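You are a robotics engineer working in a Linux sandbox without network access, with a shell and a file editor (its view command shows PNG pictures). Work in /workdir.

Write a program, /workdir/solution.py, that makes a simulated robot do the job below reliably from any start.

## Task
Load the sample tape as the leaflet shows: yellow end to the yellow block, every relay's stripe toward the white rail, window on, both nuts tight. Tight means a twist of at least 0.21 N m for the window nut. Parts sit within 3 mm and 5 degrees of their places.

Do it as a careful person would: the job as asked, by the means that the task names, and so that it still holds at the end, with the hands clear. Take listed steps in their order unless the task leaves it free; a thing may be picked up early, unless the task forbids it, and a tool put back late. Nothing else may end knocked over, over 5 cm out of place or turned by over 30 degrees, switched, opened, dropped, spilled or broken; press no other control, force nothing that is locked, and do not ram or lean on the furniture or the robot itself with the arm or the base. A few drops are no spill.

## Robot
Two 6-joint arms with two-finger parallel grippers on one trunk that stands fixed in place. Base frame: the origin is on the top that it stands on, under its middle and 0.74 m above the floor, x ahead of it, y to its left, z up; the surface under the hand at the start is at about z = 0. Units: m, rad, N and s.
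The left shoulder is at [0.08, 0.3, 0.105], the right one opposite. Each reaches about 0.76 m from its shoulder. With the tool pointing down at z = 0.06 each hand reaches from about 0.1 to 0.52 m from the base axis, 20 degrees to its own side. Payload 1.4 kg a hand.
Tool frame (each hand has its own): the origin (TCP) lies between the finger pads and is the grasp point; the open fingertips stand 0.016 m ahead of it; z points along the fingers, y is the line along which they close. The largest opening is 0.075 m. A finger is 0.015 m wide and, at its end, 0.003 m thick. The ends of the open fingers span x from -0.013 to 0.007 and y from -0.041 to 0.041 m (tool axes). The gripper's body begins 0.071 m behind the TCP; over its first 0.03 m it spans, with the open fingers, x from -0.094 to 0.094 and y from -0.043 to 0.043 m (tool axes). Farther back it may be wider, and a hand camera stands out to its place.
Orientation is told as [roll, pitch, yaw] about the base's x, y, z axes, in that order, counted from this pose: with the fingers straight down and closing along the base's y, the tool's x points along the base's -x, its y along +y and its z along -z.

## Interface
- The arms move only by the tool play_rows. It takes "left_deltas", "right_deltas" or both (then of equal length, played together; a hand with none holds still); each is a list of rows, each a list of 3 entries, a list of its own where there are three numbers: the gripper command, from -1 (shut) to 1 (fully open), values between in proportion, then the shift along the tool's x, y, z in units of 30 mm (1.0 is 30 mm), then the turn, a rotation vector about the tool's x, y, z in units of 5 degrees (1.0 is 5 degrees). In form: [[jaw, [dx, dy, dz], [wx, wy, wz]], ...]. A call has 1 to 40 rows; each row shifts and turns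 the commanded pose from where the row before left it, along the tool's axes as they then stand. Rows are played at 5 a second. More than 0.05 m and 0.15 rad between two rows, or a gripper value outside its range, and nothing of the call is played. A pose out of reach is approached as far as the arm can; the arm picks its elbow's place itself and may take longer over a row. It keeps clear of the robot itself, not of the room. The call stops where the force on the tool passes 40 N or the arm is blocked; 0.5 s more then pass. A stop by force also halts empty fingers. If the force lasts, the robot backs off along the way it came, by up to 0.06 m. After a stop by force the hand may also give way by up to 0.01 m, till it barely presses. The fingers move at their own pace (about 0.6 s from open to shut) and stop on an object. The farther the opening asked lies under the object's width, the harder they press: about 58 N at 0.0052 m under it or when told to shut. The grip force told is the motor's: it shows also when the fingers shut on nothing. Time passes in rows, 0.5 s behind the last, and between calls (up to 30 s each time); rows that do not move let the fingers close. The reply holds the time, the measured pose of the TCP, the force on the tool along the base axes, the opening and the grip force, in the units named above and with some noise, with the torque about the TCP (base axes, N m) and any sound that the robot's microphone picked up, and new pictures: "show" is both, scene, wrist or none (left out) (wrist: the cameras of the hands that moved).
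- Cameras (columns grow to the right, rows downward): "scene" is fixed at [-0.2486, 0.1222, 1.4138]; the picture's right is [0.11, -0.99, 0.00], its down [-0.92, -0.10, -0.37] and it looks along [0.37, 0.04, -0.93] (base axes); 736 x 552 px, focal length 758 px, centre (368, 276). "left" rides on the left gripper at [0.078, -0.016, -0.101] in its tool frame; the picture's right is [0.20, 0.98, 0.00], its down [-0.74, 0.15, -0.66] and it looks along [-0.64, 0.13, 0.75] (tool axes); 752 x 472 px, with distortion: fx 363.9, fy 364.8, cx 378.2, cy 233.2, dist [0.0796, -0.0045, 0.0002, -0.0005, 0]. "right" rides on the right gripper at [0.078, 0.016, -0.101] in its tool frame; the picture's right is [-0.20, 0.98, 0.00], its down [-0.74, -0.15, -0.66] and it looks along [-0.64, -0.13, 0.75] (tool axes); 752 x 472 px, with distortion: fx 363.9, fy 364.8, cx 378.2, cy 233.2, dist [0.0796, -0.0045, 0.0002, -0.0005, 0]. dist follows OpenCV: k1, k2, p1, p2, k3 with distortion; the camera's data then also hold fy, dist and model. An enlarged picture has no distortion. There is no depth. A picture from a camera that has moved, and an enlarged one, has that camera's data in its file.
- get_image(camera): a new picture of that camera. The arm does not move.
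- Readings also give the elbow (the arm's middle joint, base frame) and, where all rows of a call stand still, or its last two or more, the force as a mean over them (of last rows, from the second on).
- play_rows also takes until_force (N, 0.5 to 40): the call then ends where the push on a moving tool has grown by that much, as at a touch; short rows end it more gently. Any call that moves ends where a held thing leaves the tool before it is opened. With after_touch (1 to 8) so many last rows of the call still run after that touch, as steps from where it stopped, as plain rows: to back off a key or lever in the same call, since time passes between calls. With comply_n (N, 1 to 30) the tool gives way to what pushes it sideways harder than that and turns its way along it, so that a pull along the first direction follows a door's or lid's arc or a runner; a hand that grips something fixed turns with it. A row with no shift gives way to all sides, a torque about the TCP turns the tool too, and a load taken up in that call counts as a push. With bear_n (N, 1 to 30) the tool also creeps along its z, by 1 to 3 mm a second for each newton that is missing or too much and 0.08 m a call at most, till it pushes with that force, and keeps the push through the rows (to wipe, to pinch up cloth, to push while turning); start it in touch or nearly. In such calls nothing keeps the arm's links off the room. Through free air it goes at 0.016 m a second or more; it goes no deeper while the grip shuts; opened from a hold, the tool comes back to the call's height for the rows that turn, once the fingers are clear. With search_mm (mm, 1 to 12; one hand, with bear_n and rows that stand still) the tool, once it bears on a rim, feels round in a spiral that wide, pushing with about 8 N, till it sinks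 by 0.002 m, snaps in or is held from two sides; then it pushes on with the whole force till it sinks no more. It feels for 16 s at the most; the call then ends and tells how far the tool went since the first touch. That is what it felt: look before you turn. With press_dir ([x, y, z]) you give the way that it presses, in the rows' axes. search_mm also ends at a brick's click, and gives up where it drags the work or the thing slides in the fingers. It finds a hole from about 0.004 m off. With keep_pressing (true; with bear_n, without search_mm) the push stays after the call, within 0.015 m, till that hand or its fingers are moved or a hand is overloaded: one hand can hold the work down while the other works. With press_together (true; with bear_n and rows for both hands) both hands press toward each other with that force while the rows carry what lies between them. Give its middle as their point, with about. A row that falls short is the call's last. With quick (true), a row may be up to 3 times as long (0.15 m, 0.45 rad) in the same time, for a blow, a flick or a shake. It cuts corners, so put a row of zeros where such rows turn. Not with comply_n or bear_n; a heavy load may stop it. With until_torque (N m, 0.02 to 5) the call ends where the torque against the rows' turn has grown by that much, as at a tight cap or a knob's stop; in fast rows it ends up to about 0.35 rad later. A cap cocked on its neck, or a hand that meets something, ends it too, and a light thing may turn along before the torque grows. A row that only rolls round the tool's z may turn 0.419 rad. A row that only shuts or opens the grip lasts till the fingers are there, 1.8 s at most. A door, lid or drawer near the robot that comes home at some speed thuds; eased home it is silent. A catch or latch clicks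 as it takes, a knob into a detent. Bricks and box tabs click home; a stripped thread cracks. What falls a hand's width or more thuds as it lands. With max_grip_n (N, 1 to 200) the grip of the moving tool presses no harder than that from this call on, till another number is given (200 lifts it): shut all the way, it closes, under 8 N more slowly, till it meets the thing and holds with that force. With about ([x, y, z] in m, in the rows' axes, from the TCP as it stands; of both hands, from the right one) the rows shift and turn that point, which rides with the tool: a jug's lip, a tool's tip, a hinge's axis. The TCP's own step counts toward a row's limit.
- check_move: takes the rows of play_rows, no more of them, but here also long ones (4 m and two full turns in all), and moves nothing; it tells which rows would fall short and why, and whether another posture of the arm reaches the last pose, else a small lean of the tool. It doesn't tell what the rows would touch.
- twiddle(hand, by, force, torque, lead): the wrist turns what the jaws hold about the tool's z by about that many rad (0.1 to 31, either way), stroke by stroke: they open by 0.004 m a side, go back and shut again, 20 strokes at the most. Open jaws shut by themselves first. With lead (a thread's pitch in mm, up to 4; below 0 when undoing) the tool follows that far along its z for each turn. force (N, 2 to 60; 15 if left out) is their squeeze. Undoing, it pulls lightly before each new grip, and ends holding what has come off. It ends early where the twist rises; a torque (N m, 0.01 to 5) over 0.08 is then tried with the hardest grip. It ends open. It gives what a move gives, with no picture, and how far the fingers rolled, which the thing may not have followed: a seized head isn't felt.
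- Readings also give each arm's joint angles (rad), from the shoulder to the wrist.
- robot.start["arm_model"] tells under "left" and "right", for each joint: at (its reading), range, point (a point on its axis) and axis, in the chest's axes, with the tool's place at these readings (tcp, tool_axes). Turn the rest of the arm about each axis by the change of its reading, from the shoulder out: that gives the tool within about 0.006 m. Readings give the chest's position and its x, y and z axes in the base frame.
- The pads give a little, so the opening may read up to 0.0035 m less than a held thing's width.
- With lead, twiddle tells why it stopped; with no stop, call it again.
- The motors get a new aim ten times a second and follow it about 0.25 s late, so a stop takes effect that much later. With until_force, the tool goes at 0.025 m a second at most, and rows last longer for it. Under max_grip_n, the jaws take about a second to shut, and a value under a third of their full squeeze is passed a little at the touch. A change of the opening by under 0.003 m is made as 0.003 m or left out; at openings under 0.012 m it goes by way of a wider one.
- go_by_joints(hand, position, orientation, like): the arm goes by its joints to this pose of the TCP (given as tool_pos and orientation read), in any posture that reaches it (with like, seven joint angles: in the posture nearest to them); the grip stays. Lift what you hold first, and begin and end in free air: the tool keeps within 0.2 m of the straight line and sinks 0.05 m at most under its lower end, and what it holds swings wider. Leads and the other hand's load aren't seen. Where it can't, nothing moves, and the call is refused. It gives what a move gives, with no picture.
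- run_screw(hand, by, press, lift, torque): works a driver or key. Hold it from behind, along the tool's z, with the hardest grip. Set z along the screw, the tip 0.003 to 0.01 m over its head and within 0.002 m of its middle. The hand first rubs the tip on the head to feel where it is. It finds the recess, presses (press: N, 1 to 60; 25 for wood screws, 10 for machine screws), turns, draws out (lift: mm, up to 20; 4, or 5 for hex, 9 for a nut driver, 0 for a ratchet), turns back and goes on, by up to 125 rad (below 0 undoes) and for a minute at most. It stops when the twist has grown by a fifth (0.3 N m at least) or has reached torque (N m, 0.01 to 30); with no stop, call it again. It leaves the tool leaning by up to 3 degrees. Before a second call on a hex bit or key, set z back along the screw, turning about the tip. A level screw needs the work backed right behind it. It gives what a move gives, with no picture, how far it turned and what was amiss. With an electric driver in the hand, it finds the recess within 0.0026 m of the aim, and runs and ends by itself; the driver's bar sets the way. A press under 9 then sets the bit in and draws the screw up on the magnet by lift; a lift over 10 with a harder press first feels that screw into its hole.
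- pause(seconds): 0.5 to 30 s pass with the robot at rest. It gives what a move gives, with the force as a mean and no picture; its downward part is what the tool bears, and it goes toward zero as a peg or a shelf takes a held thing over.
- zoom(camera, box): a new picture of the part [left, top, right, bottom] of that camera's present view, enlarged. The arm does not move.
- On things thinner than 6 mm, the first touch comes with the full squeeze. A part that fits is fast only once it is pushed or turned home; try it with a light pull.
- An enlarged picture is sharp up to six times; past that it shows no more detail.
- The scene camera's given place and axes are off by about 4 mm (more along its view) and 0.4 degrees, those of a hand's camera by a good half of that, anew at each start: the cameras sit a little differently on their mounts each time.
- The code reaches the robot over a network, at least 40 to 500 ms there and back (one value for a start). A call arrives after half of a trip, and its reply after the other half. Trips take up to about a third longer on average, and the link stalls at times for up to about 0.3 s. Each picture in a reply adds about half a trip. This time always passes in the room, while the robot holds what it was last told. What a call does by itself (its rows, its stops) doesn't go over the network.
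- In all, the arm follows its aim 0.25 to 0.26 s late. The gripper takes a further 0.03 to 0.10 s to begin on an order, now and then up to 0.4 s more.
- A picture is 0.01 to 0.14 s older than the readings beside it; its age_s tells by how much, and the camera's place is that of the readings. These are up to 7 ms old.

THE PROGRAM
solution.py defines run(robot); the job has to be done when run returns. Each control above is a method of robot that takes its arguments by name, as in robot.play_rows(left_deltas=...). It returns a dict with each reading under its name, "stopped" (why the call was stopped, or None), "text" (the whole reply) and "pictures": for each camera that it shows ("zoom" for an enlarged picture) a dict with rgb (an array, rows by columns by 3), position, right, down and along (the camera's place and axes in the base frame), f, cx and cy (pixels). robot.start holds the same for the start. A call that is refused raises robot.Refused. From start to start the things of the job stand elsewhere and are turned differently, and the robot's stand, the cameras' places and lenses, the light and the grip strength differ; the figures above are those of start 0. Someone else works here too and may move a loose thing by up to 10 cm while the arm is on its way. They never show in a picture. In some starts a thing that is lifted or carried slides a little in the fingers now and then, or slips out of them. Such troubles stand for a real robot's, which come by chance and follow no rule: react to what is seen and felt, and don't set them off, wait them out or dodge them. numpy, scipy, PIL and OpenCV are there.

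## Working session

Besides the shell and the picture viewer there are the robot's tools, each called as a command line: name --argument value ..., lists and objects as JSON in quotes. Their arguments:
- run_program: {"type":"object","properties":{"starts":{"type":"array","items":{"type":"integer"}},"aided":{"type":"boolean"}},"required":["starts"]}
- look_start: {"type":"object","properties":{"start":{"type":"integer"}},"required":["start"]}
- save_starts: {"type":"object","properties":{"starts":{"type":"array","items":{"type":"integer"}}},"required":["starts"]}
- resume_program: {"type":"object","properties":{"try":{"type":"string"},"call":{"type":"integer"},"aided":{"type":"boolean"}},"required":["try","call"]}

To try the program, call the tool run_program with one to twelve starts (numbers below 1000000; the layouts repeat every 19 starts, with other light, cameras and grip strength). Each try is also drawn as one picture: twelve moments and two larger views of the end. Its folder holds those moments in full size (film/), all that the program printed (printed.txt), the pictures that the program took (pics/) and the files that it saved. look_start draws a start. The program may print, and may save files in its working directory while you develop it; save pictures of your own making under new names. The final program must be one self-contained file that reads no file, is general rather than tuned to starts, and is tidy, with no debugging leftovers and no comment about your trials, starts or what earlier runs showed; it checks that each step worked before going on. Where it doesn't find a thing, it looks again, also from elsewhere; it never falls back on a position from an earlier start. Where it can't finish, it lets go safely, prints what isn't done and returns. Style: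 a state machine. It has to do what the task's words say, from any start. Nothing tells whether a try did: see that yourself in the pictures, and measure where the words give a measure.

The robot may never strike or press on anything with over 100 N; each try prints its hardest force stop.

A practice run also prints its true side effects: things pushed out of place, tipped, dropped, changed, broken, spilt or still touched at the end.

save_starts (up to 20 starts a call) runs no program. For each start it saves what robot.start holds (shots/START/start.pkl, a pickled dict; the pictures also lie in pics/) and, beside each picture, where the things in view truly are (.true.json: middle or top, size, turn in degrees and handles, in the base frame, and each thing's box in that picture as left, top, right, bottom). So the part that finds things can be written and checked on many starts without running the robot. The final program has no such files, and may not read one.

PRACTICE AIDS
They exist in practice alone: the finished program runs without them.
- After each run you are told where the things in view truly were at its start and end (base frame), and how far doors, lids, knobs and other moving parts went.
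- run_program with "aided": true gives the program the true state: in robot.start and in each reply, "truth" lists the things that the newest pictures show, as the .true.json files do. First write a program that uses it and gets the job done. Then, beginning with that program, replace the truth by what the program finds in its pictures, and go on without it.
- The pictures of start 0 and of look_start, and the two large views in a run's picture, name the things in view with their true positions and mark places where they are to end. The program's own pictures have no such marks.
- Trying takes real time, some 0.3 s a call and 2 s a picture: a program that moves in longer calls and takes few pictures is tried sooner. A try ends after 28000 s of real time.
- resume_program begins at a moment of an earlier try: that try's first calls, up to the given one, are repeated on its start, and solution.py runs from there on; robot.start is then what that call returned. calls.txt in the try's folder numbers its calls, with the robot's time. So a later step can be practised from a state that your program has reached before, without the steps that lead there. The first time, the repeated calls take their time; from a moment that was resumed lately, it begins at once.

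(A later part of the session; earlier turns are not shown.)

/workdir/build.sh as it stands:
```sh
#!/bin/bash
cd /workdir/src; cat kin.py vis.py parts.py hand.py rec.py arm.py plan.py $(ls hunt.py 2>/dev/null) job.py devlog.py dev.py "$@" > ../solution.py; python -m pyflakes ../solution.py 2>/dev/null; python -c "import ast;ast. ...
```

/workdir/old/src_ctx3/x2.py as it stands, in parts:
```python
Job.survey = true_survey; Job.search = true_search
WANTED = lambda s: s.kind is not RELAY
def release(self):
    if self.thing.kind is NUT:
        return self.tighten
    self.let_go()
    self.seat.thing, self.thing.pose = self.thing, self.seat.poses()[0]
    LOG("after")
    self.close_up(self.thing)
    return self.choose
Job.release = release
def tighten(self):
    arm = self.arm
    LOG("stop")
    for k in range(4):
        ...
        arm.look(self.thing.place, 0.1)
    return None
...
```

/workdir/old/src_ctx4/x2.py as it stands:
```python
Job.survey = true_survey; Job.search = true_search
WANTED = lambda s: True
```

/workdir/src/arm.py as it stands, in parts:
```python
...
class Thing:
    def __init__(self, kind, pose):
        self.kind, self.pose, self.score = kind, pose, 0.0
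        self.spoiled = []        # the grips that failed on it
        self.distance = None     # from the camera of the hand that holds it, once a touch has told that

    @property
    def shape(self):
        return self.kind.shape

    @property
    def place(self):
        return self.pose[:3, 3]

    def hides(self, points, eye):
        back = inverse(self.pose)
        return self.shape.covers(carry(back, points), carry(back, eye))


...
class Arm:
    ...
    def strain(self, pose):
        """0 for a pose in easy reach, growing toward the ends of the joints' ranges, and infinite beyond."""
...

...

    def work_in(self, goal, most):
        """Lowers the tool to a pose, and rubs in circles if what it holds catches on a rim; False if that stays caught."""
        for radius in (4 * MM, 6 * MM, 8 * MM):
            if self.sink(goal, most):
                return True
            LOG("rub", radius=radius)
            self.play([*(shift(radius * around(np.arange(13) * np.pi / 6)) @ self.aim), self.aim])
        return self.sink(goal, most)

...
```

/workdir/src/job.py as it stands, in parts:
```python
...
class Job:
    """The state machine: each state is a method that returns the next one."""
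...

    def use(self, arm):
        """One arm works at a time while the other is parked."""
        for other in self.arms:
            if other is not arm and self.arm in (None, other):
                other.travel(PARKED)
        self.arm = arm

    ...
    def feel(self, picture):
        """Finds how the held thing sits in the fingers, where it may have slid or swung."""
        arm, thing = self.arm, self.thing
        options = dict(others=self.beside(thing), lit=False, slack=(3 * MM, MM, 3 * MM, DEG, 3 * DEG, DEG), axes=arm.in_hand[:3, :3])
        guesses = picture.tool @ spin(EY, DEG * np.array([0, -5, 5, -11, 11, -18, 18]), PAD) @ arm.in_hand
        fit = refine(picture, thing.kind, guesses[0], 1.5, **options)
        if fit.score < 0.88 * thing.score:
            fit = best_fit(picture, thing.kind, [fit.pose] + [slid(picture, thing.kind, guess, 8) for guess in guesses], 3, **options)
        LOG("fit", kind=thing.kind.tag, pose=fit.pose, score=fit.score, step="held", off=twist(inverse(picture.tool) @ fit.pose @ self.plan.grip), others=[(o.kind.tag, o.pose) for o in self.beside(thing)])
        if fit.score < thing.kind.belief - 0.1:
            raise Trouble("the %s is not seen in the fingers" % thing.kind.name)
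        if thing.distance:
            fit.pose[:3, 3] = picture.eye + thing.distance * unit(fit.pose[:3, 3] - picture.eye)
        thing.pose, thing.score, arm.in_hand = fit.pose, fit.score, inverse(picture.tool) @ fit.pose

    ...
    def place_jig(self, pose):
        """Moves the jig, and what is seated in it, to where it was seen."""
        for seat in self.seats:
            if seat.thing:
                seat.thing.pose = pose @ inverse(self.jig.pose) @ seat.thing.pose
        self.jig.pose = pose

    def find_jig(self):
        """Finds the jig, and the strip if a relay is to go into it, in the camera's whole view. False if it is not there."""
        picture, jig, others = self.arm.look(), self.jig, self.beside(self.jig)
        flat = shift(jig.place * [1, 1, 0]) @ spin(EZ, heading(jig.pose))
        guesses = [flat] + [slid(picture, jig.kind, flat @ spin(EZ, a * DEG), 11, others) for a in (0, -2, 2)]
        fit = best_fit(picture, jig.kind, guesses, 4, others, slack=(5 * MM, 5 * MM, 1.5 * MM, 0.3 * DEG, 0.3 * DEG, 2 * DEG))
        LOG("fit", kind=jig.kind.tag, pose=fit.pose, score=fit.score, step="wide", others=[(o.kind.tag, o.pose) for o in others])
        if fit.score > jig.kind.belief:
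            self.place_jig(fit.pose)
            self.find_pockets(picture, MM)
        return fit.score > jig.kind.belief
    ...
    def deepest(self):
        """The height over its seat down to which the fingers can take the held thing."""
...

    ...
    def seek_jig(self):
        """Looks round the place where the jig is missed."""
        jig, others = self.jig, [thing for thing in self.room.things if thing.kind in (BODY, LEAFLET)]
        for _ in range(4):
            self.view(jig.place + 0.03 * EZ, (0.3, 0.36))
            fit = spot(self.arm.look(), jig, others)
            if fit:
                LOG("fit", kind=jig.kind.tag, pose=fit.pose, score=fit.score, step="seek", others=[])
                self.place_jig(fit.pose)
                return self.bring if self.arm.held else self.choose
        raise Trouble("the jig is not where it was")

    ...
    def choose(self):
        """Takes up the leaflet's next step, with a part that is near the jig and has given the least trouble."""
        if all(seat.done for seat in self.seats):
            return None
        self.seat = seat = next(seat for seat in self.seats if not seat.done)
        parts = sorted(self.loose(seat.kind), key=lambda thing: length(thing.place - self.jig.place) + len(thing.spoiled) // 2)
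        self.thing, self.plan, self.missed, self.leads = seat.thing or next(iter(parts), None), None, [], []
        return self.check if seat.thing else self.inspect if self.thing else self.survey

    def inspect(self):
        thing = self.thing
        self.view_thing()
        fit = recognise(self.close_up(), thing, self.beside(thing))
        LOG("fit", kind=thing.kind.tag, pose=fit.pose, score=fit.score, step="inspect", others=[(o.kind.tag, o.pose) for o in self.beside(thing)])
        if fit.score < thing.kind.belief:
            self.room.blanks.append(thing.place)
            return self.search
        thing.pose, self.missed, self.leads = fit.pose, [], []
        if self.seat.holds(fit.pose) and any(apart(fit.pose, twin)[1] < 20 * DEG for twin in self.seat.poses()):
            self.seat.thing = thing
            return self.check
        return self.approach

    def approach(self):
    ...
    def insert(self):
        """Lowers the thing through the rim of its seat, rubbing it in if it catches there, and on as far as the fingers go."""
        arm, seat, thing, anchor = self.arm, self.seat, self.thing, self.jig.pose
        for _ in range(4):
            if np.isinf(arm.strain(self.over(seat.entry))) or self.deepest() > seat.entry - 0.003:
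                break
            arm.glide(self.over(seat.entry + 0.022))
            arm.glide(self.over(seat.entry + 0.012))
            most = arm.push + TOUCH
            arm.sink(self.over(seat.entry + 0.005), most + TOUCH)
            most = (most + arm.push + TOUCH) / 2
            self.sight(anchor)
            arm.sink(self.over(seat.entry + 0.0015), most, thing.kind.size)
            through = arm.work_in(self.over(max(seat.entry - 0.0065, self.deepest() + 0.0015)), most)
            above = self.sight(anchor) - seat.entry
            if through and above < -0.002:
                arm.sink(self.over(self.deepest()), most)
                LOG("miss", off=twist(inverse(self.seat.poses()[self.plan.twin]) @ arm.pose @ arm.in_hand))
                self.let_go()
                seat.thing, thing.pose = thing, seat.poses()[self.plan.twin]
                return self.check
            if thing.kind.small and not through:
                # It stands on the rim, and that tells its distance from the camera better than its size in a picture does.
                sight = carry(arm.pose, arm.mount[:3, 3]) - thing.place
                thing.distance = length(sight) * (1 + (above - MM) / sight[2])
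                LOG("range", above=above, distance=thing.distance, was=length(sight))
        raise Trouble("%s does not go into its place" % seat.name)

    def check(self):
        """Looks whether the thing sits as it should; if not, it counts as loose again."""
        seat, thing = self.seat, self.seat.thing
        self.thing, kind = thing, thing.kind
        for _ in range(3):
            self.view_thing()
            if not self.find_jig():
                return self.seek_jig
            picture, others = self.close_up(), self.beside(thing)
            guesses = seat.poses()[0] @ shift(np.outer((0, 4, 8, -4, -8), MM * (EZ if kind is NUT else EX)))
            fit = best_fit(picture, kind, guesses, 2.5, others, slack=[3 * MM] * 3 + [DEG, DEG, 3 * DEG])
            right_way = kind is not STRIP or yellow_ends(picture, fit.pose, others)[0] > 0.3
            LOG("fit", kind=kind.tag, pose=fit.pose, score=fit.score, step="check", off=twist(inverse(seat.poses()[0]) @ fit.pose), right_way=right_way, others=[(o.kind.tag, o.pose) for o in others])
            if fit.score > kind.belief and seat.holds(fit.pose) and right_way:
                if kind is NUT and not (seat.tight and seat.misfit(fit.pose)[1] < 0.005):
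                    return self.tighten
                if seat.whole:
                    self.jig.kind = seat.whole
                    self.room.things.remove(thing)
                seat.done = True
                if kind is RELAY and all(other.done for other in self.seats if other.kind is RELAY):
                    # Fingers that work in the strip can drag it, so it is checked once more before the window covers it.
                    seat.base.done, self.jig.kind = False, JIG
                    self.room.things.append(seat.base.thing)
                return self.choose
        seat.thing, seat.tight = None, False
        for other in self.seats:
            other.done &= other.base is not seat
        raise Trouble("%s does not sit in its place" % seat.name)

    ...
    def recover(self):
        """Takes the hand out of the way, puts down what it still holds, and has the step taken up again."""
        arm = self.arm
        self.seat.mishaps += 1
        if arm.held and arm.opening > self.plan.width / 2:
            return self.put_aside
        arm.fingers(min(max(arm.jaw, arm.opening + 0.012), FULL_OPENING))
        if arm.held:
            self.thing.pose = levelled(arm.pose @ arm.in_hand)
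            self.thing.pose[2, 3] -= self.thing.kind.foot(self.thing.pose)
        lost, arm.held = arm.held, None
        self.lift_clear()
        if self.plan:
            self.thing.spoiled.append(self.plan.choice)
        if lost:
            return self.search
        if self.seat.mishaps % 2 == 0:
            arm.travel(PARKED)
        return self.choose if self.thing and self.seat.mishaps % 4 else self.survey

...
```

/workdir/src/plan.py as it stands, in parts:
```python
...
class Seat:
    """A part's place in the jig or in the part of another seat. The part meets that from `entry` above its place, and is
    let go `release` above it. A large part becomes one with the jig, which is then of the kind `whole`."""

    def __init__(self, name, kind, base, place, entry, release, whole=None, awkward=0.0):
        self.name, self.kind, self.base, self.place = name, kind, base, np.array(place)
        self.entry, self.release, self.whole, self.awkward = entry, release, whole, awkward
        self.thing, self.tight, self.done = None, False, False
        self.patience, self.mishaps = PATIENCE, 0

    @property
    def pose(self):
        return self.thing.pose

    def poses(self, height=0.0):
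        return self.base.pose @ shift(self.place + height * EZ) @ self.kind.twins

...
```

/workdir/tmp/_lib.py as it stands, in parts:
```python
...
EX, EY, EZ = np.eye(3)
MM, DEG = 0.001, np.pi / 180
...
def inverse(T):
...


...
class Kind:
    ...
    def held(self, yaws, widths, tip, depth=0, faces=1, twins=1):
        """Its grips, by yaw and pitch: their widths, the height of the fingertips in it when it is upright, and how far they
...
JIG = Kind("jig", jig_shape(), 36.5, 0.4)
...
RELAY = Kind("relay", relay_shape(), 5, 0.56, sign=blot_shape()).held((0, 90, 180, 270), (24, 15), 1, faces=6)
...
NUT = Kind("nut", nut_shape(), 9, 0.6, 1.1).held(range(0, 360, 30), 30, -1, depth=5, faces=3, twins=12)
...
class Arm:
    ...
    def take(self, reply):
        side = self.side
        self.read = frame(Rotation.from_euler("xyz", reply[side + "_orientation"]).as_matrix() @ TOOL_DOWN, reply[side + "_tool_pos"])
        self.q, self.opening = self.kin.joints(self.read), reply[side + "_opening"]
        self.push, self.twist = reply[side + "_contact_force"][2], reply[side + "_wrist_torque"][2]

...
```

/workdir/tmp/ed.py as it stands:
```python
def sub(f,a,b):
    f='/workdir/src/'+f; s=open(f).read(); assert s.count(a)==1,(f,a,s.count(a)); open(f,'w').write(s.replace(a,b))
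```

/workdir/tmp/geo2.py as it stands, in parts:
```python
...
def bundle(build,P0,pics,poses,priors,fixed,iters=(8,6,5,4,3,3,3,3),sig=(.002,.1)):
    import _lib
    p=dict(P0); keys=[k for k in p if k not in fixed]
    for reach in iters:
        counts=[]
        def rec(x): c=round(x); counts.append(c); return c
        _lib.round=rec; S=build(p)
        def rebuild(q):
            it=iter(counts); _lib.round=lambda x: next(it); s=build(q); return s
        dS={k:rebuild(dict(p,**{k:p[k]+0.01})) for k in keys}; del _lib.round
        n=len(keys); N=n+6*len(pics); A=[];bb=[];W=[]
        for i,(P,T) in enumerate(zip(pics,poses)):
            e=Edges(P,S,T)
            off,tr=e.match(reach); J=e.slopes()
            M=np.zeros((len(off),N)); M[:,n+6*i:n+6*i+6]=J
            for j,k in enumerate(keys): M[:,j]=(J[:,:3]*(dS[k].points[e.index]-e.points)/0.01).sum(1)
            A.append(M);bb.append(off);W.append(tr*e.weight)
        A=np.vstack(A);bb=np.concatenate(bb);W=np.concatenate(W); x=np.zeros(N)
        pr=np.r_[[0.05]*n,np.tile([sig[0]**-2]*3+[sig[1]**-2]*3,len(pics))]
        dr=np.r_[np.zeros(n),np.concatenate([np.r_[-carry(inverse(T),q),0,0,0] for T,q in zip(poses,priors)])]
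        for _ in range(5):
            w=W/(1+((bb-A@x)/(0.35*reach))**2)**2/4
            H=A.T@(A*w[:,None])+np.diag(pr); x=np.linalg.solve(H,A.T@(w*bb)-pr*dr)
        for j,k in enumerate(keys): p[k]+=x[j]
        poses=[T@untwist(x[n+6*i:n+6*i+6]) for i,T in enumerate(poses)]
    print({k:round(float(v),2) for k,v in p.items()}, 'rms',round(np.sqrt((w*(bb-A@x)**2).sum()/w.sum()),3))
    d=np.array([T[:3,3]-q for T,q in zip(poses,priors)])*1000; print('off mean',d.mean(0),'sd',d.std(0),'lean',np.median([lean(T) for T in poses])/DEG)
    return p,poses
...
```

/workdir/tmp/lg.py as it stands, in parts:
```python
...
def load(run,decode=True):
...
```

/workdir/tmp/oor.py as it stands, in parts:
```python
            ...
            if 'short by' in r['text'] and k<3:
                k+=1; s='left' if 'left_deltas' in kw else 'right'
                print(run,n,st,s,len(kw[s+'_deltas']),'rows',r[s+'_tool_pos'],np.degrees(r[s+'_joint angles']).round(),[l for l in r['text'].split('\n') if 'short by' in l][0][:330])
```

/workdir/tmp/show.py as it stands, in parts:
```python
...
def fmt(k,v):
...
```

```bash
cd /workdir/tmp; python show.py 24_37 197 229 | cut -c1-130 | head -50; python show.py -p 24_37 197,205,211,217,223,225,226,243,260 3 .68
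```

```text
197 319s  FILLED_JIG (320 226 -1 y-97 t0) score=0.77 wide
197 319s  STRIP (320 226 15 y-97 t0) score=0.79 pockets off[-0.1 0.6 15.9|0.0 -0.0 0.2]
197 319s  insert
199 322s step off[0.7 -0.6 -8.3|0.0 0.0 -0.1] push=0.80
200 323s step off[-0.1 -0.6 -5.1|0.0 0.0 -0.0] push=1.00
201 324s step off[-1.0 0.1 -3.9|0.0 0.0 0.1] push=0.60
202 324s step off[-0.2 -0.0 -1.6|0.0 0.0 0.1] push=0.90
203 325s step off[0.7 0.3 0.6|0.0 0.0 0.2] push=0.00
204 325s  RELAY (327 261 48 y-97 t1) score=0.78 held off[-0.6 -0.3 -1.0|0.0 0.3 -0.3]
204 325s  FILLED_JIG (319 224 0 y-97 t0) score=0.70 site off[1.9 -0.1 1.0|0.1 -0.6 -0.1]
204 325s  STRIP (320 224 16 y-97 t0) score=0.86 pockets off[-0.0 0.1 16.0|0.0 -0.0 0.0]
204 325s miss off[-1.8 2.5 21.4|0.9 0.9 0.1]
204 325s step off[-2.4 -1.3 -0.3|0.0 0.0 -0.1] push=0.00
205 326s step off[-1.9 0.0 0.6|0.0 0.0 0.0] push=0.90
206 327s step off[-1.9 -0.2 0.6|0.0 0.0 0.0] push=2.50
207 328s step off[-0.7 -0.1 0.3|0.0 0.0 0.1] push=1.60
207 328s step off[-0.7 -0.1 -6.4|0.0 0.0 0.1] push=1.60
208 328s step off[-0.5 -0.0 -6.1|0.0 0.0 0.1] push=4.30
208 328s rub radius=0.00
209 332s step off[-1.0 -0.0 -6.1|0.0 0.0 -0.4] push=3.80
209 332s rub radius=0.01
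210 335s step off[-0.9 1.5 -6.1|0.0 0.0 -0.3] push=5.30
210 335s rub radius=0.01
211 339s step off[1.9 2.6 0.1|0.0 0.0 -0.4] push=1.20
212 339s  RELAY (322 257 41 y-97 t0) score=0.69 held off[-0.4 -0.5 -1.4|-0.0 0.2 -0.4]
212 339s  FILLED_JIG (318 220 1 y-98 t1) score=0.54 site off[5.9 -0.7 1.5|0.2 -1.4 -0.7]
212 339s  STRIP (318 220 17 y-98 t1) score=0.73 pockets off[-0.0 0.0 16.0|0.0 -0.0 -0.0]
212 339s miss off[-0.6 -1.5 14.5|0.3 0.9 1.1]
212 339s step off[1.6 -0.5 -1.2|0.0 0.0 -1.1] push=1.20
213 340s step off[1.9 -0.8 -0.7|0.0 0.0 -0.2] push=0.30
213 340s miss off[-0.6 -2.0 14.0|0.1 0.2 0.2]
215 342s  check
217 344s  FILLED_JIG (318 220 0 y-97 t1) score=0.67 wide
217 344s  STRIP (318 220 16 y-97 t1) score=0.88 pockets off[0.0 0.1 16.0|0.0 -0.0 -0.1]
218 344s  RELAY (322 254 29 y-97 t0) score=0.87 check off[1.4 -1.2 2.3|0.4 -0.1 -0.1] right_way=True
218 344s  choose
218 344s  inspect
221 352s  RELAY (224 -55 -6 y130 t90) score=0.18 inspect
221 352s  search
227 361s found relay things=[(np.float64(0.68), [0.228, -0.06, 0.013], 0), (np.float64(0.42), [0.21, -0.048, 0.013], 0), (np.float
227 361s  inspect
229 374s  RELAY (223 -56 18 y44 t0) score=0.79 inspect
229 374s  approach
229 374s plan left choice=(0, 2, 0) cost=0.42 rest=None
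```

```bash
cd /workdir/tmp; python show.py -p 24_37 197,204,212,217,218,243 3 .68
```

```text
(no output)
```

View /workdir/tmp/a.png

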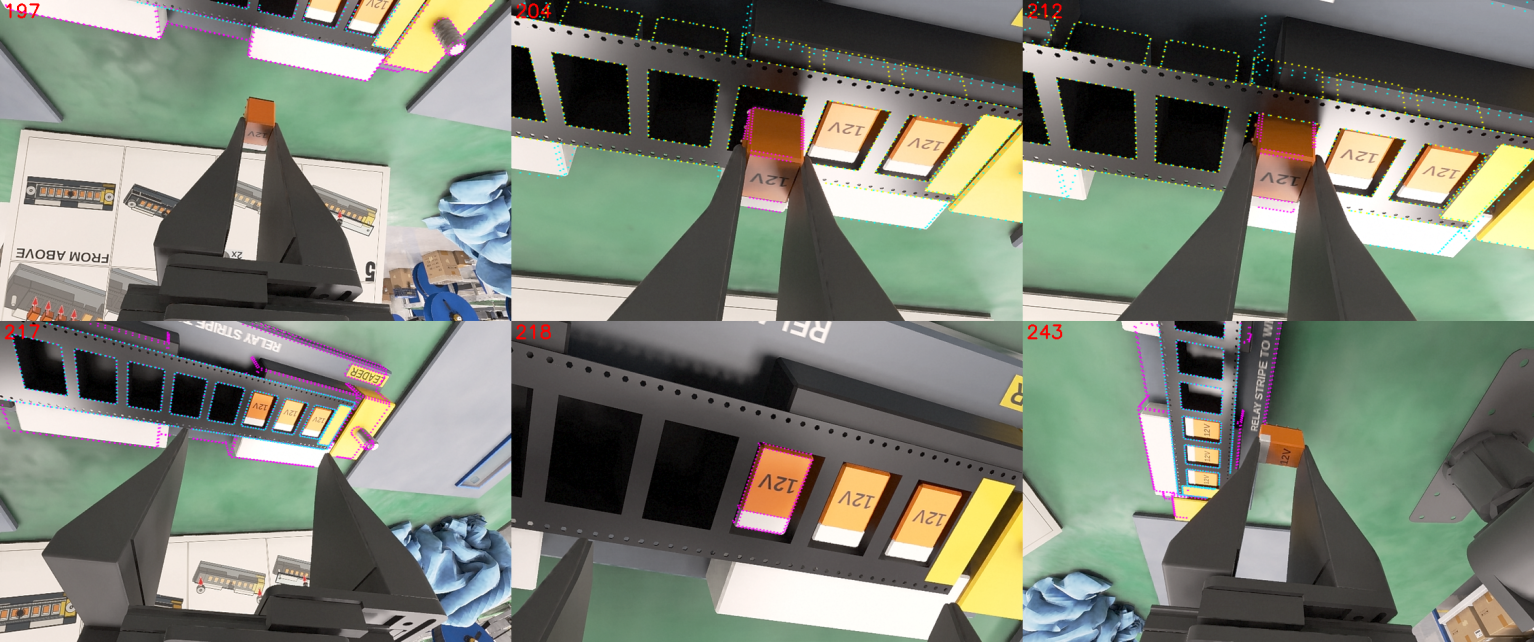

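```bash
cd /workdir/tmp; cat > rb.py <<'EOF'
"""rub statistics"""
from show import *
import collections
tot=collections.Counter()
for run in sorted(glob.glob('/workdir/runs/0[12]*')):
    k=int(run.split('/')[-1][:3])
    if k not in map(int,sys.argv[1:]): continue
    st=None;cur=None;kind=None;ch=None
    for nm,kw,r in load(run):
        if nm!='note': continue
        w=kw['what']
        if w=='plan': ch=kw['choice']
        if w=='fit' and kw.get('step')=='held': kind=kw['kind']
        if w=='state':
            if cur is not None:
                tot[kind]+=1
                if any('rub' in c for c in cur) or len([c for c in cur if c[0]=='('])>2: print(run.split('/')[-1][1:].replace('start',''),call,kind,'y%d p%d'%(ch[1],(ch[2]+12)%24-12),' '.join(cur),'->',kw['name'])
            cur=[] if kw['name']=='insert' else None; call=kw['call']; site=None
        if cur is not None:
            if w=='rub': cur.append('rub')
            if w=='fit' and kw.get('step')=='site': site=kw['off'][0]*1000
            if w=='miss' and site is not None: cur.append('(%.1f %.1f %.0f|%.0f)'%(*kw['off'][:3]*1000,site)); site=None
print(tot)
EOF
python rb.py 19 22 23 24 | grep -v "24_37 [3-9][0-9][0-9]\|24_37 1[0-9][0-9][0-9]" | cut -c1-230
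```

```text
19_19 136 RELAY y1 p0 (0.1 0.8 24|-0) rub rub rub (-0.5 0.2 20|0) (-0.4 -0.3 24|0) rub (0.5 -0.0 16|-0) -> check
19_19 251 RELAY y1 p-1 (-0.8 1.5 21|0) rub rub rub (-0.0 -1.7 17|0) -> check
19_20 390 RELAY y2 p-1 (-0.5 -0.2 24|-0) rub rub rub (-2.2 2.2 20|-0) (1.9 -2.1 22|-0) (-1.4 0.3 15|0) -> check
19_22 470 NUT y3 p0 (-0.7 -0.8 21|0) rub (-0.1 0.0 11|-0) -> check
19_29 292 RELAY y2 p1 (0.3 -1.0 25|-0) rub (-0.3 -0.3 14|1) -> check
19_29 456 WINDOW y7 p-1 (-2.3 -1.7 27|-1) rub rub (2.2 0.0 12|0) -> check
19_36 95 STRIP y0 p0 (0.6 -1.0 26|0) rub (-0.7 1.0 12|-0) -> check
19_36 138 RELAY y1 p-1 (-0.5 -0.6 25|1) rub rub rub (0.3 0.1 15|0) -> check
19_36 207 RELAY y2 p-2 (3.2 3.5 24|0) rub rub (1.6 -1.3 13|1) -> check
19_36 403 RELAY y1 p-1 (0.8 -0.4 25|0) rub rub rub (-2.1 -1.2 23|0) (0.3 -0.8 24|1) rub rub rub (-1.8 -0.4 24|1) (-0.6 -0.5 24|1) rub rub rub (-1.0 1.5 24|1) (-1.6 -0.1 24|1) rub rub rub (-1.2 0.1 24|1) -> recover
19_36 522 WINDOW y9 p-1 (-0.4 1.1 26|-0) rub (0.6 0.3 16|-1) -> check
22_21 241 RELAY y2 p-2 (3.9 0.4 25|-1) (-1.1 -0.2 18|-0) (0.7 -0.3 24|-1) (1.7 -0.7 15|-1) -> check
22_23 92 STRIP y1 p0 (-0.5 -0.0 26|-0) rub (1.6 -0.3 10|-2) -> check
22_23 128 RELAY y1 p0 (0.1 -0.3 25|-1) rub rub rub (2.9 0.6 21|-1) (-1.4 0.8 24|-0) (-0.3 -1.1 14|-0) -> check
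22_23 313 RELAY y1 p-1 (-1.1 -0.1 25|1) (0.6 0.3 19|0) (-0.5 -0.8 24|-0) (-0.4 -0.4 19|-0) (-0.3 -0.3 24|-0) (-0.2 -0.3 19|-1) (-0.3 0.8 25|0) (-0.2 0.3 19|-0) -> recover
22_24 194 RELAY y1 p-1 (0.6 0.8 24|0) rub rub rub (1.9 5.9 21|-0) (0.5 -0.3 23|-1) (-1.1 0.3 15|-0) -> check
22_24 297 RELAY y1 p-1 (-0.3 -1.9 25|1) rub rub rub (-0.8 -0.1 15|-0) -> check
22_24 371 RELAY y1 p-1 (-0.4 -0.6 25|1) rub rub (0.1 0.0 13|0) -> check
22_25 229 RELAY y2 p-1 (3.7 3.0 26|0) rub (0.2 -0.9 13|2) -> check
22_25 266 RELAY y1 p-1 (0.6 1.7 23|-0) rub (-1.5 -0.5 15|1) -> check
22_25 338 RELAY y1 p-1 (0.7 0.0 23|-0) rub (-0.9 0.3 15|1) -> check
22_25 624 NUT y3 p0 (0.5 0.1 21|-0) rub (-0.2 0.7 11|0) -> check
22_27 93 STRIP y0 p0 (0.0 -1.0 26|-0) rub (0.4 0.3 14|-1) -> check
22_27 283 RELAY y1 p-1 (0.1 -0.6 26|0) rub rub rub (2.0 3.1 21|-0) (-1.3 1.1 24|0) (0.8 0.3 13|0) -> check
23_30 176 RELAY y1 p0 (-0.6 2.0 24|0) rub (1.4 -2.5 13|0) -> check
23_30 278 RELAY y1 p-1 (0.4 0.9 26|1) rub rub rub (0.3 -0.1 19|0) (-0.5 -0.5 25|1) rub rub rub (2.9 1.0 22|-0) (-0.5 3.6 23|1) rub rub rub (-1.2 -0.3 18|0) (-0.6 -2.2 27|1) rub rub rub (0.5 -1.3 21|0) -> recover
23_31 233 RELAY y0 p-1 (-1.8 -0.1 25|1) rub rub (-1.5 0.5 12|1) -> check
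23_32 92 STRIP y1 p1 (-0.2 1.7 25|-0) rub (3.1 0.4 10|-2) -> check
23_32 272 RELAY y1 p-1 (-0.8 0.4 25|1) (-0.2 -0.1 20|1) (0.7 0.4 24|0) (0.1 -0.5 20|-0) (1.1 1.0 25|-0) (-1.1 0.4 20|-0) (-0.9 0.4 25|0) (-0.6 0.6 22|1) -> recover
23_32 450 RELAY y2 p-2 (0.0 0.4 25|2) (-0.2 -0.8 18|3) (0.8 -0.9 25|3) (-3.8 1.0 15|2) -> check
23_33 93 STRIP y0 p-1 (0.4 -1.1 25|-0) rub rub (-2.0 1.7 11|-0) -> check
23_33 227 RELAY y2 p-2 (4.1 2.1 25|-1) (-0.3 -0.2 17|-1) (0.3 0.9 23|-1) (2.6 -0.8 16|-1) -> check
23_34 131 RELAY y0 p0 (-0.0 -0.4 25|0) rub rub rub (-1.4 -0.1 12|-0) -> check
23_35 318 RELAY y2 p-1 (0.1 0.9 24|-0) rub rub rub (-3.0 1.3 21|1) (-0.4 0.8 24|0) (1.6 0.4 10|1) -> check
23_35 442 RELAY y1 p-1 (-1.2 2.5 21|1) rub (0.8 -0.2 12|1) -> check
23_35 550 WINDOW y8 p-1 (0.6 0.4 25|1) rub (1.2 -0.1 11|0) -> check
23_35 610 NUT y0 p0 (-1.6 -0.8 21|1) rub (-1.3 -0.0 11|0) -> check
24_37 91 STRIP y0 p0 (0.2 -1.2 26|-0) rub rub (-1.1 0.5 10|-0) -> check
24_37 197 RELAY y1 p-1 (-1.8 2.5 21|2) rub rub rub (-0.6 -1.5 14|6) -> check
24_38 233 RELAY y1 p-1 (-1.1 1.7 22|0) rub rub rub (1.8 2.6 20|1) (-0.6 1.6 25|1) (-0.9 -0.5 15|1) -> check
24_39 196 RELAY y1 p0 (-1.5 -0.3 26|1) rub rub rub (-0.0 2.9 24|1) (-1.0 1.9 22|1) (-1.3 0.1 14|2) -> check
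24_39 276 RELAY y2 p-1 (-6.1 -0.8 24|2) rub (1.5 1.3 13|3) -> check
24_39 313 RELAY y1 p-2 (0.2 0.5 23|0) rub (-1.3 -0.4 14|1) -> check
24_39 358 RELAY y1 p-1 (-0.7 0.4 24|0) rub rub rub (-1.4 0.8 21|0) (0.0 1.0 24|1) (0.7 0.0 13|0) -> check
24_39 440 RELAY y2 p-1 (-1.0 -2.3 23|1) rub rub rub (-1.1 3.0 19|1) (3.1 -2.1 25|0) rub rub rub (-2.6 1.0 21|0) (-1.6 -1.3 24|1) (0.7 0.4 15|0) -> check
24_41 480 WINDOW y2 p-1 (1.1 -0.7 26|0) rub (-0.3 0.7 12|-0) -> check
24_61 92 STRIP y1 p0 (0.7 1.1 25|-1) rub rub rub (0.4 1.5 16|-0) (1.0 -0.1 26|-1) rub (-0.1 -0.1 13|-1) -> check
24_61 145 RELAY y1 p0 (0.3 1.1 24|-0) rub rub rub (-1.0 0.1 13|-1) -> check
24_61 456 WINDOW y10 p-1 (-0.3 1.7 27|-0) rub (-0.8 0.0 14|-1) (0.9 0.7 26|-0) (-0.4 0.1 15|-1) -> check
24_66 92 STRIP y1 p0 (-0.5 0.5 25|-0) rub (0.4 0.4 14|0) -> check
Counter({'RELAY': 200, 'NUT': 41, 'STRIP': 24, 'WINDOW': 22})
```

```bash
cd /workdir/tmp; cat > ck.py <<'EOF'
from show import *
for K in ('STRIP','WINDOW'):
  rows=[]
  for run in sorted(glob.glob('/workdir/runs/02[234]*')):
    o=['%.1f,%.1f,%.1f'%tuple(kw['off'][:3]*1000) for nm,kw,r in load(run) if nm=='note' and kw['what']=='fit' and kw.get('step')=='check' and kw['kind']==K]
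    rows.append(run[-2:]+': '+' '.join(o))
  print(K,' | '.join(rows))
EOF
python ck.py
```

```text
STRIP 21: -0.3,0.1,-1.7 0.1,-0.2,-1.0 | 23: -1.9,0.2,-0.4 -0.4,0.3,-0.8 | 24: 0.4,-0.3,-0.7 0.5,0.7,-0.5 | 25: 1.2,-0.6,0.3 0.3,0.3,-0.5 | 27: 0.7,-0.7,-0.9 0.1,-0.2,-0.3 | 28: 0.5,0.3,-0.2 | 30: 0.7,-0.4,-0.6 -0.4,1.3,-0.4 | 31: 1.1,-0.1,-0.8 0.3,-0.2,-1.1 | 32: -1.0,-0.4,0.0 -0.3,0.4,-0.3 | 33: 0.3,-0.7,-0.5 0.2,0.2,-1.0 | 34: 0.5,-0.4,-0.1 -0.8,0.5,-0.3 | 35: 0.2,-0.3,-0.9 0.5,0.2,-0.8 | 37: 1.4,-0.6,0.3 | 38: -0.3,-0.1,-0.6 0.7,0.5,-0.6 | 39: 1.0,0.9,-1.3 0.6,-0.3,-3.1 | 41: -1.3,0.9,-1.1 0.5,-0.1,-2.4 | 61: -1.0,-0.2,0.4 0.3,1.1,0.1 | 66: -1.6,0.6,-0.2 0.0,0.1,-0.4
WINDOW 21: -0.0,-0.0,0.8 | 23: -0.4,0.1,0.4 | 24: -1.2,0.1,-1.0 | 25: -0.6,-0.8,0.4 | 27: -0.5,0.2,-0.1 | 28:  | 30: 0.6,-0.3,0.6 | 31: 0.8,-0.3,1.0 | 32: -0.3,-0.2,0.8 | 33: -0.9,0.5,0.8 | 34: 0.3,0.1,0.5 | 35: 0.4,-0.0,0.6 | 37:  | 38: 0.1,0.1,0.1 | 39: 1.0,-0.8,1.5 | 41: -0.2,-0.2,0.5 | 61: 0.2,0.4,0.6 | 66: -0.3,-0.0,0.5
```

```bash
cd /workdir/tmp; cat > e33.py <<'EOF'
from ed import sub
sub('arm.py','''    def work_in(self, goal, most):
        """Lowers the tool to a pose, and rubs in circles if what it holds catches on a rim; False if that stays caught."""
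        for radius in (4 * MM, 6 * MM, 8 * MM):
''','''    def work_in(self, goal, most, radii):
        """Lowers the tool to a pose, and rubs in circles if what it holds catches on a rim; False if that stays caught."""
        for radius in radii:
''')
sub('plan.py','''    let go `release` above it. A large part becomes one with the jig, which is then of the kind `whole`."""

    def __init__(self, name, kind, base, place, entry, release, whole=None, awkward=0.0):
        self.name, self.kind, self.base, self.place = name, kind, base, np.array(place)
        self.entry, self.release, self.whole, self.awkward = entry, release, whole, awkward
''','''    let go `release` above it. A large part becomes one with the jig, which is then of the kind `whole`."""

    def __init__(self, name, kind, base, place, entry, release, whole=None, awkward=0.0):
        self.name, self.kind, self.base, self.place = name, kind, base, np.array(place)
        self.entry, self.release, self.whole, self.awkward = entry, release, whole, awkward
        self.rubs = MM * np.array([3.5] if kind is RELAY else [4, 6, 8])   # wide circles on a pocket's rim would drag the strip
''')
sub('plan.py','''        return self.thing.pose
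''','''        return self.thing.pose if self.thing else self.poses()[0]
''')
sub('job.py','''        for seat in self.seats:
            if seat.thing:
                seat.thing.pose = pose @ inverse(self.jig.pose) @ seat.thing.pose
        self.jig.pose = pose
''','''        self.jig.pose = pose
        for seat in self.seats:
            if seat.thing:
                seat.thing.pose = seat.poses()[0]

    def doubt_strip(self):
        """Fingers that work in the strip can drag it, so it has to be checked again."""
        strip = self.seat.base
        if self.seat.kind is RELAY and strip.done:
            strip.done, self.jig.kind = False, JIG
            self.room.things.append(strip.thing)
''')
sub('job.py','''    def use(self, arm):''','''    @property
    def due(self):
        return next((seat for seat in self.seats if not seat.done), None)

    def use(self, arm):''')
sub('job.py','''        if all(seat.done for seat in self.seats):
            return None
        self.seat = seat = next(seat for seat in self.seats if not seat.done)
''','''        if not self.due:
            return None
        self.seat = seat = self.due
''')
sub('job.py','''            self.seat.thing = thing
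            return self.check
        return self.approach
''','''            self.seat.thing = thing
        return self.approach if self.seat is self.due and not self.seat.thing else self.choose
''')
sub('job.py','''        for _ in range(4):
            if np.isinf(arm.strain(self.over''','''        for _ in range(5):
            if np.isinf(arm.strain(self.over''')
sub('job.py','''self.deepest() + 0.0015)), most)''','''self.deepest() + 0.0015)), most, seat.rubs)''')
sub('job.py','''                seat.thing, thing.pose = thing, seat.poses()[self.plan.twin]
                return self.check
''','''                seat.thing, thing.pose = thing, seat.poses()[0]
                self.doubt_strip()
                return self.choose
''')
sub('job.py','''np.outer((0, 4, 8, -4, -8), MM * (EZ if kind is NUT else EX))''','''np.outer(np.arange(-12, 13, 4), MM * (EZ if kind is NUT else EX))''')
sub('job.py','''                if kind is RELAY and all(other.done for other in self.seats if other.kind is RELAY):
                    # Fingers that work in the strip can drag it, so it is checked once more before the window covers it.
                    seat.base.done, self.jig.kind = False, JIG
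                    self.room.things.append(seat.base.thing)
''','')
sub('job.py','''        self.seat.mishaps += 1
''','''        self.seat.mishaps += 1
        self.doubt_strip()
''')
EOF
python e33.py; cd ..; ./build.sh x2.py; cat tmp/resume.py
```

```text
"""python tmp/resume.py RUN_START CALL STATE [newstate] : appends the snapshot taken at that state to solution.py"""
from show import *
run=rundir(sys.argv[1])
for name,kw,r in load(run):
    if name=='note' and kw['what']=='snapshot' and kw['call']==int(sys.argv[2]) and kw['name']==sys.argv[3]:
        open('/workdir/solution.py','a').write('\nRESUME = (%r, %r)\n'%(sys.argv[-1],kw['text'])); print('ok',run); break
else: print('none')
```

```bash
cd /workdir; cat > src/x6.py <<'EOF'

_choose = Job.choose
def choose(self):
    if self.seats[5].done and self.seats[0].done: return None
    return _choose(self)
Job.choose = choose
def begin(self):
    for s in self.seats: s.rubs = MM * np.array([3.5] if s.kind is RELAY else [4, 6, 8])
    self.doubt_strip()
    return self.choose
Job.begin = begin
EOF
./build.sh x6.py; cd tmp; python resume.py 24_37 215 check begin; grep -n "^215\b\|^ *215" ../runs/024_start37/calls.txt | head -2
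```

```text
ok /workdir/runs/024_start37
215:215 342.2 s play_rows
```

resume_program --try "024_start37" --call 215 --aided false

```text
start 37: the program ran to its end; ended at 513 s after 140 calls; force stops 0; side effects: none; picture: runs/025_start37/film.png
truly, at the start (base frame, m): tape jig middle [0.314, 0.226, 0.029], turned -97.0 degrees; carrier strip middle [0.191, 0.486, 0.019], turned 27.0 degrees; relay middle [0.423, 0.174, 0.009], turned 171.0 degrees; relay middle [0.22, -0.057, 0.017], turned 43.0 degrees; relay middle [0.314, -0.239, 0.008], turned -58.0 degrees; relay middle [0.285, -0.179, 0.017], turned -6.0 degrees; relay middle [0.215, 0.168, 0.009], turned 56.0 degrees; relay middle [0.355, -0.047, 0.017], turned -96.0 degrees; relay middle [0.355, -0.113, 0.017], turned -168.0 degrees; relay middle [0.553, -0.147, 0.009], turned -64.0 degrees; jig window middle [0.291, 0.621, 0.021], turned 173.0 degrees; window nut middle [0.428, -0.18, 0.017], turned 75.0 degrees; window nut middle [0.517, -0.101, 0.009], turned -3.0 degrees; leaflet middle [0.601, 0.21, 0.133], turned -93.0 degrees; relay kit board middle [0.345, -0.08, 0.004], turned -90.0 degrees; window kit board middle [0.311, 0.546, 0.004], turned -97.0 degrees
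truly, at the end (base frame, m): tape jig middle [0.314, 0.226, 0.029], turned -97.0 degrees; carrier strip middle [0.314, 0.227, 0.027], turned -97.0 degrees; relay middle [0.321, 0.286, 0.027], turned -97.0 degrees; relay middle [0.315, 0.238, 0.027], turned -97.0 degrees; relay middle [0.314, -0.239, 0.008], turned -58.0 degrees; relay middle [0.285, -0.179, 0.017], turned -6.0 degrees; relay middle [0.325, 0.31, 0.027], turned -97.0 degrees; relay middle [0.318, 0.262, 0.027], turned -97.0 degrees; relay middle [0.312, 0.215, 0.027], turned -97.0 degrees; relay middle [0.553, -0.147, 0.009], turned -64.0 degrees; jig window middle [0.291, 0.621, 0.021], turned 173.0 degrees; window nut middle [0.428, -0.18, 0.017], turned 75.0 degrees; window nut middle [0.517, -0.101, 0.009], turned -3.0 degrees; window kit board middle [0.311, 0.546, 0.004], turned -97.0 degrees; leaflet middle [0.601, 0.21, 0.133], turned -93.0 degrees; relay kit board middle [0.345, -0.08, 0.004], turned -90.0 degrees
Trying again after this: the strip does not sit in its place
Not done: relay 6, relay 7, relay 8, the window, the nut at the yellow block, the nut at the black block.
```

```bash
cd /workdir/tmp; python show.py 25_37 | grep -v " step off" | cut -c1-130 | head -60
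```

```text
0 0s  begin
0 0s  choose
0 0s  check
2 344s  JIG (319 225 1 y-97 t0) score=0.70 wide
3 344s  STRIP (319 220 17 y-97 t1) score=0.89 check off[5.4 0.4 0.4|-0.2 -0.9 -0.1] right_way=True
5 348s  JIG (319 225 0 y-97 t0) score=0.67 wide
6 348s  STRIP (318 219 17 y-97 t1) score=0.80 check off[5.5 0.4 0.3|-0.2 -0.6 0.1] right_way=True
8 351s  JIG (317 225 -0 y-97 t1) score=0.73 wide
9 351s  STRIP (317 220 16 y-97 t1) score=0.87 check off[5.5 0.4 0.3|0.1 -0.1 0.1] right_way=True
9 351s trouble the strip does not sit in its place
9 351s  recover
10 353s  choose
10 353s  inspect
12 355s  STRIP (317 219 17 y-97 t1) score=0.91 inspect
12 355s  approach
12 355s plan left choice=(0, 1, 0) cost=0.18 rest=None
14 364s  STRIP (320 221 16 y-97 t0) score=0.90 approach
14 364s  grasp
19 370s closed opening=42.9 width=44.0 off[-0.1 -0.4 -0.2|-0.2 0.1 0.1]
21 371s  STRIP (316 220 46 y-97 t1) score=0.89 held off[0.0 0.1 -0.2|-0.0 0.2 0.2]
21 371s  bring
23 373s  STRIP (271 229 72 y-98 t0) score=0.90 held off[0.1 0.0 -0.2|0.0 0.2 0.2]
24 373s  JIG (319 227 -0 y-97 t0) score=0.62 wide
24 373s  insert
30 378s  STRIP (320 227 41 y-97 t0) score=0.89 held off[0.1 0.1 -0.2|0.0 0.2 0.2]
30 378s  JIG (319 227 -0 y-97 t0) score=0.62 site off[0.4 -0.0 0.0|-0.0 -0.0 -0.0]
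30 378s miss off[-0.5 0.4 25.0|0.3 -0.1 0.2]
36 382s  STRIP (319 227 30 y-97 t0) score=0.87 held off[0.0 0.1 -0.2|0.0 0.2 0.2]
36 382s  JIG (319 227 -0 y-97 t0) score=0.65 site off[0.3 0.0 -0.0|-0.0 -0.0 -0.1]
36 382s miss off[-0.2 -0.5 14.0|0.1 -0.1 -0.1]
40 385s miss off[0.8 -0.2 -0.1|0.2 -0.1 -0.3]
42 388s  choose
42 388s  check
44 389s  JIG (319 226 1 y-97 t0) score=0.69 wide
45 389s  STRIP (319 227 16 y-97 t0) score=0.78 check off[-0.7 0.1 -0.5|-0.0 -0.2 0.2] right_way=True
45 389s  choose
45 389s  check
47 392s  FILLED_JIG (319 227 -1 y-97 t0) score=0.72 wide
47 392s  STRIP (319 227 15 y-97 t0) score=0.80 pockets off[-0.1 0.0 16.0|-0.0 0.0 0.0]
48 392s  RELAY (330 311 27 y-97 t0) score=0.83 check off[-0.5 0.9 1.5|-0.0 0.3 0.1] right_way=True
48 392s  choose
48 392s  check
50 396s  FILLED_JIG (319 228 -2 y-97 t0) score=0.72 wide
50 396s  STRIP (319 228 14 y-97 t0) score=0.83 pockets off[-0.1 -0.1 16.0|-0.0 0.0 -0.0]
51 396s  RELAY (326 289 29 y-97 t0) score=0.83 check off[-1.6 -0.9 4.6|-0.1 -0.1 -0.0] right_way=True
51 396s  choose
51 396s  check
53 400s  FILLED_JIG (319 225 1 y-98 t0) score=0.75 wide
53 400s  STRIP (319 225 17 y-98 t0) score=0.79 pockets off[-0.0 0.0 16.0|-0.0 -0.0 0.1]
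54 400s  RELAY (324 260 28 y-98 t1) score=0.84 check off[1.0 -0.3 1.2|0.5 0.3 -0.3] right_way=True
54 400s  choose
54 400s  inspect
57 407s  RELAY (222 -57 18 y43 t1) score=0.81 inspect
57 407s  approach
57 407s plan left choice=(0, 0, 0) cost=0.43 rest=None
60 414s  RELAY (226 -59 21 y43 t0) score=0.83 approach
60 414s  grasp
65 420s closed opening=22.9 width=24.0 off[-0.3 -1.5 -2.5|-0.1 -0.3 -0.1]
67 421s  RELAY (224 -58 46 y43 t2) score=0.89 held off[-1.6 -0.1 -2.3|-0.1 0.8 0.0]
67 421s  bring
```

```bash
cd /workdir/tmp; cat > sl.py <<'EOF'
from show import *
for run in sorted(glob.glob('/workdir/runs/0[12]*')):
    k=int(run.split('/')[-1][:3])
    if k not in map(int,sys.argv[1:]): continue
    last=None;ev=None;st=None
    for nm,kw,r in load(run):
        if nm=='play_rows': last=r; side='left' if 'left_deltas' in kw else 'right'
        if nm!='note': continue
        w=kw['what']
        if w=='plan': ch=kw['choice']
        if w=='fit' and kw.get('step')=='held': held=kw
        if w=='state': prev,st=st,kw['name']
        if w=='trouble' and ('left the tool' in kw['text'] or 'not seen in' in kw['text']):
            if ev: print(ev)
            ev='%s #%d %s in %s y%d p%d off%s at %s:'%(run.split('/')[-1][1:].replace('start',''),kw['call'],held['kind'],st,ch[1],(ch[2]+12)%24-12,np.round(held['off'][:3]*1000),np.round(np.array(last[side+'_tool_pos'])*1000))
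        elif ev and w=='state': ev+=' '+st[:4]
        if ev and w=='fit' and kw.get('step')=='inspect': ev+=fmt('pose',kw['pose'])+'%.2f'%kw['score']
        if ev and w=='state' and st in('grasp','check'): print(ev[:330]); ev=None
EOF
python sl.py 19 22 23 24
```

```text
19_20 #616 NUT in bring y2 p0 off[-0. -0. -1.] at [ 260. -191.  115.]: reco sear insp(200 -207 9 y0 t180)0.82 appr reco insp(201 -207 9 y0 t179)0.80 appr reco surv take choo insp(202 -209 10 y0 t179)0.86 appr reco insp(202 -208 9 y0 t179)0.84 appr reco insp(202 -209 10 y0 t179)0.84 appr reco surv take choo insp(200 -207 13 y-153
22_24 #329 RELAY in set_down y1 p0 off[ 0. -0.  0.] at [ 256. -178.  108.]: reco sear insp(262 -175 17 y-8 t1)0.78 appr gras
24_38 #569 NUT in tighten y8 p0 off[-1. -0. -2.] at [ 307.  375.   68.]: reco choo chec
24_39 #90 STRIP in set_down y1 p-1 off[ 1.  0. -3.] at [ 279.  400.  125.]: reco sear insp(226 426 7 y-117 t1)0.84 appr gras
24_39 #560 NUT in bring y8 p0 off[ 2. -0. -2.] at [ 200.   27.  152.]: reco sear insp(262 -42 13 y2 t63)0.86 appr sear insp(171 27 14 y159 t89)0.74 appr gras
24_41 #346 RELAY in set_down y3 p3 off[-1.  0.  6.] at [219. -79.  72.]: reco sear insp(164 -65 13 y-176 t90)0.80 appr gras
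24_41 #599 NUT in tighten y8 p0 off[-0. -0. -1.] at [ 320.  245.   66.]: reco choo chec
24_66 #295 RELAY in set_down y2 p-4 off[ 1. -0. -1.] at [267. -33.  58.]: reco sear insp(249 -60 19 y-140 t90)0.82 appr gras
24_66 #316 RELAY in grasp y0 p-3 off[-12.  -6.  -5.] at [247. -40.  61.]: reco put_ set_ insp(228 -96 24 y-45 t146)0.00 sear insp(238 -59 19 y-86 t90)0.77 appr gras
```

```bash
cd /workdir/tmp; python fin.py 24_61 24_66 24_38 24_39 24_41 | cut -c1-110; python show.py 24_38 545 600 | cut -c1-220; python show.py 24_41 585 630 | cut -c1-220
```

```text
24_61 rms 1.0 worst 2.9 n 25 pulls [0.4, 0.35, 0.4, 0.48] []
24_66 rms 1.8 worst 9.0 n 21 pulls [0.47, 0.46] ['295:left arm: stopped in row 21 (left hand):', '316:the rela
24_38 rms 0.8 worst 2.6 n 22 pulls [0.45, 0.41, 0.46] ['569:left arm: stopped in row 16 (left hand):']
24_39 rms 1.2 worst 7.4 n 25 pulls [0.45, 0.48, 0.41, 0.41, 0.41] ['90:left arm: stopped in row 5 (left hand):
24_41 rms 1.2 worst 6.8 n 25 pulls [0.43, 0.49, 0.49] ['346:right arm: stopped in row 27 (right hand', '599:le
550 801s stroke left=10 opening=27.9 off[-0.5 -0.3 1.6|0.0 0.0 0.0] n=31
556 816s stroke left=9 opening=27.9 off[-0.2 -0.7 0.6|0.0 0.0 0.0] n=31
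562 830s stroke left=8 opening=28.1 off[-0.1 -0.8 0.1|0.0 0.0 0.0] n=31
568 845s stroke left=7 opening=27.8 off[0.3 -0.8 0.8|0.0 0.0 0.0] n=31
   #569 play_rows stopped in row 16 (left hand): the held thing left the tool; the commanded pose is now the measured one left joints allow a turn about the tool's z of: [2.269, -2.094] | stopped in row 16 (left hand): t
569 849s trouble left arm: stopped in row 16 (left hand): the held thing left the tool; the commanded pose is now the measured one
569 849s  recover
571 851s  choose
571 851s  check
574 854s  CLOSED_JIG (286 243 -0 y-89 t0) score=0.63 wide
575 854s  NUT (283 365 53 y-89 t0) score=0.89 check off[0.6 -1.1 1.9|0.1 0.1 -0.0] right_way=True
575 854s  tighten
579 863s stroke left=16 opening=27.9 off[0.2 -0.2 3.2|0.0 0.0 0.0] n=31
   #580 play_rows stopped in row 3 (left hand): the torque grew by the amount asked; the commanded pose is now the measured one left joints allow a turn about the tool's z of: [4.189, 0.0] | stopped in row 3 (left hand):
585 868s stroke left=15 opening=27.8 off[-0.2 0.4 -0.3|0.0 0.0 0.0] n=31
594 876s pull twists=[0.12, 0.35, 0.27, 0.33, 0.43, 0.41, 0.44, 0.43, 0.48]
596 878s  check
599 881s  CLOSED_JIG (287 244 0 y-89 t0) score=0.60 wide
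600 881s  NUT (284 366 54 y-89 t0) score=0.93 check off[-0.5 -0.2 1.3|-0.1 -0.1 0.0] right_way=True
600 881s  choose
600 881s  inspect
586 1022s stroke left=8 opening=27.7 off[-0.2 0.3 1.9|0.0 0.0 0.0] n=30
592 1037s stroke left=7 opening=27.7 off[-0.1 0.3 -0.2|0.0 0.0 0.0] n=30
598 1052s stroke left=6 opening=28.1 off[0.1 -0.6 0.9|0.0 0.0 0.0] n=30
   #599 play_rows stopped in row 18 (left hand): the held thing left the tool; the commanded pose is now the measured one left joints allow a turn about the tool's z of: [1.92, -2.443] | stopped in row 18 (left hand): th
599 1056s trouble left arm: stopped in row 18 (left hand): the held thing left the tool; the commanded pose is now the measured one
599 1056s  recover
601 1058s  choose
601 1058s  check
604 1061s  CLOSED_JIG (264 127 -1 y-108 t0) score=0.70 wide
605 1061s  NUT (301 243 52 y-107 t1) score=0.93 check off[0.8 0.4 1.3|-0.5 0.2 0.1] right_way=True
605 1061s  tighten
609 1071s stroke left=16 opening=28.1 off[-0.9 -0.9 -0.0|0.0 0.0 0.0] n=30
   #610 play_rows stopped in row 3 (left hand): the torque grew by the amount asked; the commanded pose is now the measured one left joints allow a turn about the tool's z of: [4.189, -0.175] | stopped in row 3 (left han
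615 1078s stroke left=15 opening=28.1 off[-0.6 -0.4 -0.3|0.0 0.0 0.0] n=30
629 1091s pull twists=[0.19, 0.31, 0.34, 0.33, 0.32, 0.41, 0.45, 0.42, 0.4, 0.35, 0.31, 0.36, 0.4, 0.45]
```

```bash
cd /workdir; ./build.sh x2.py
```

```text
(no output)
```

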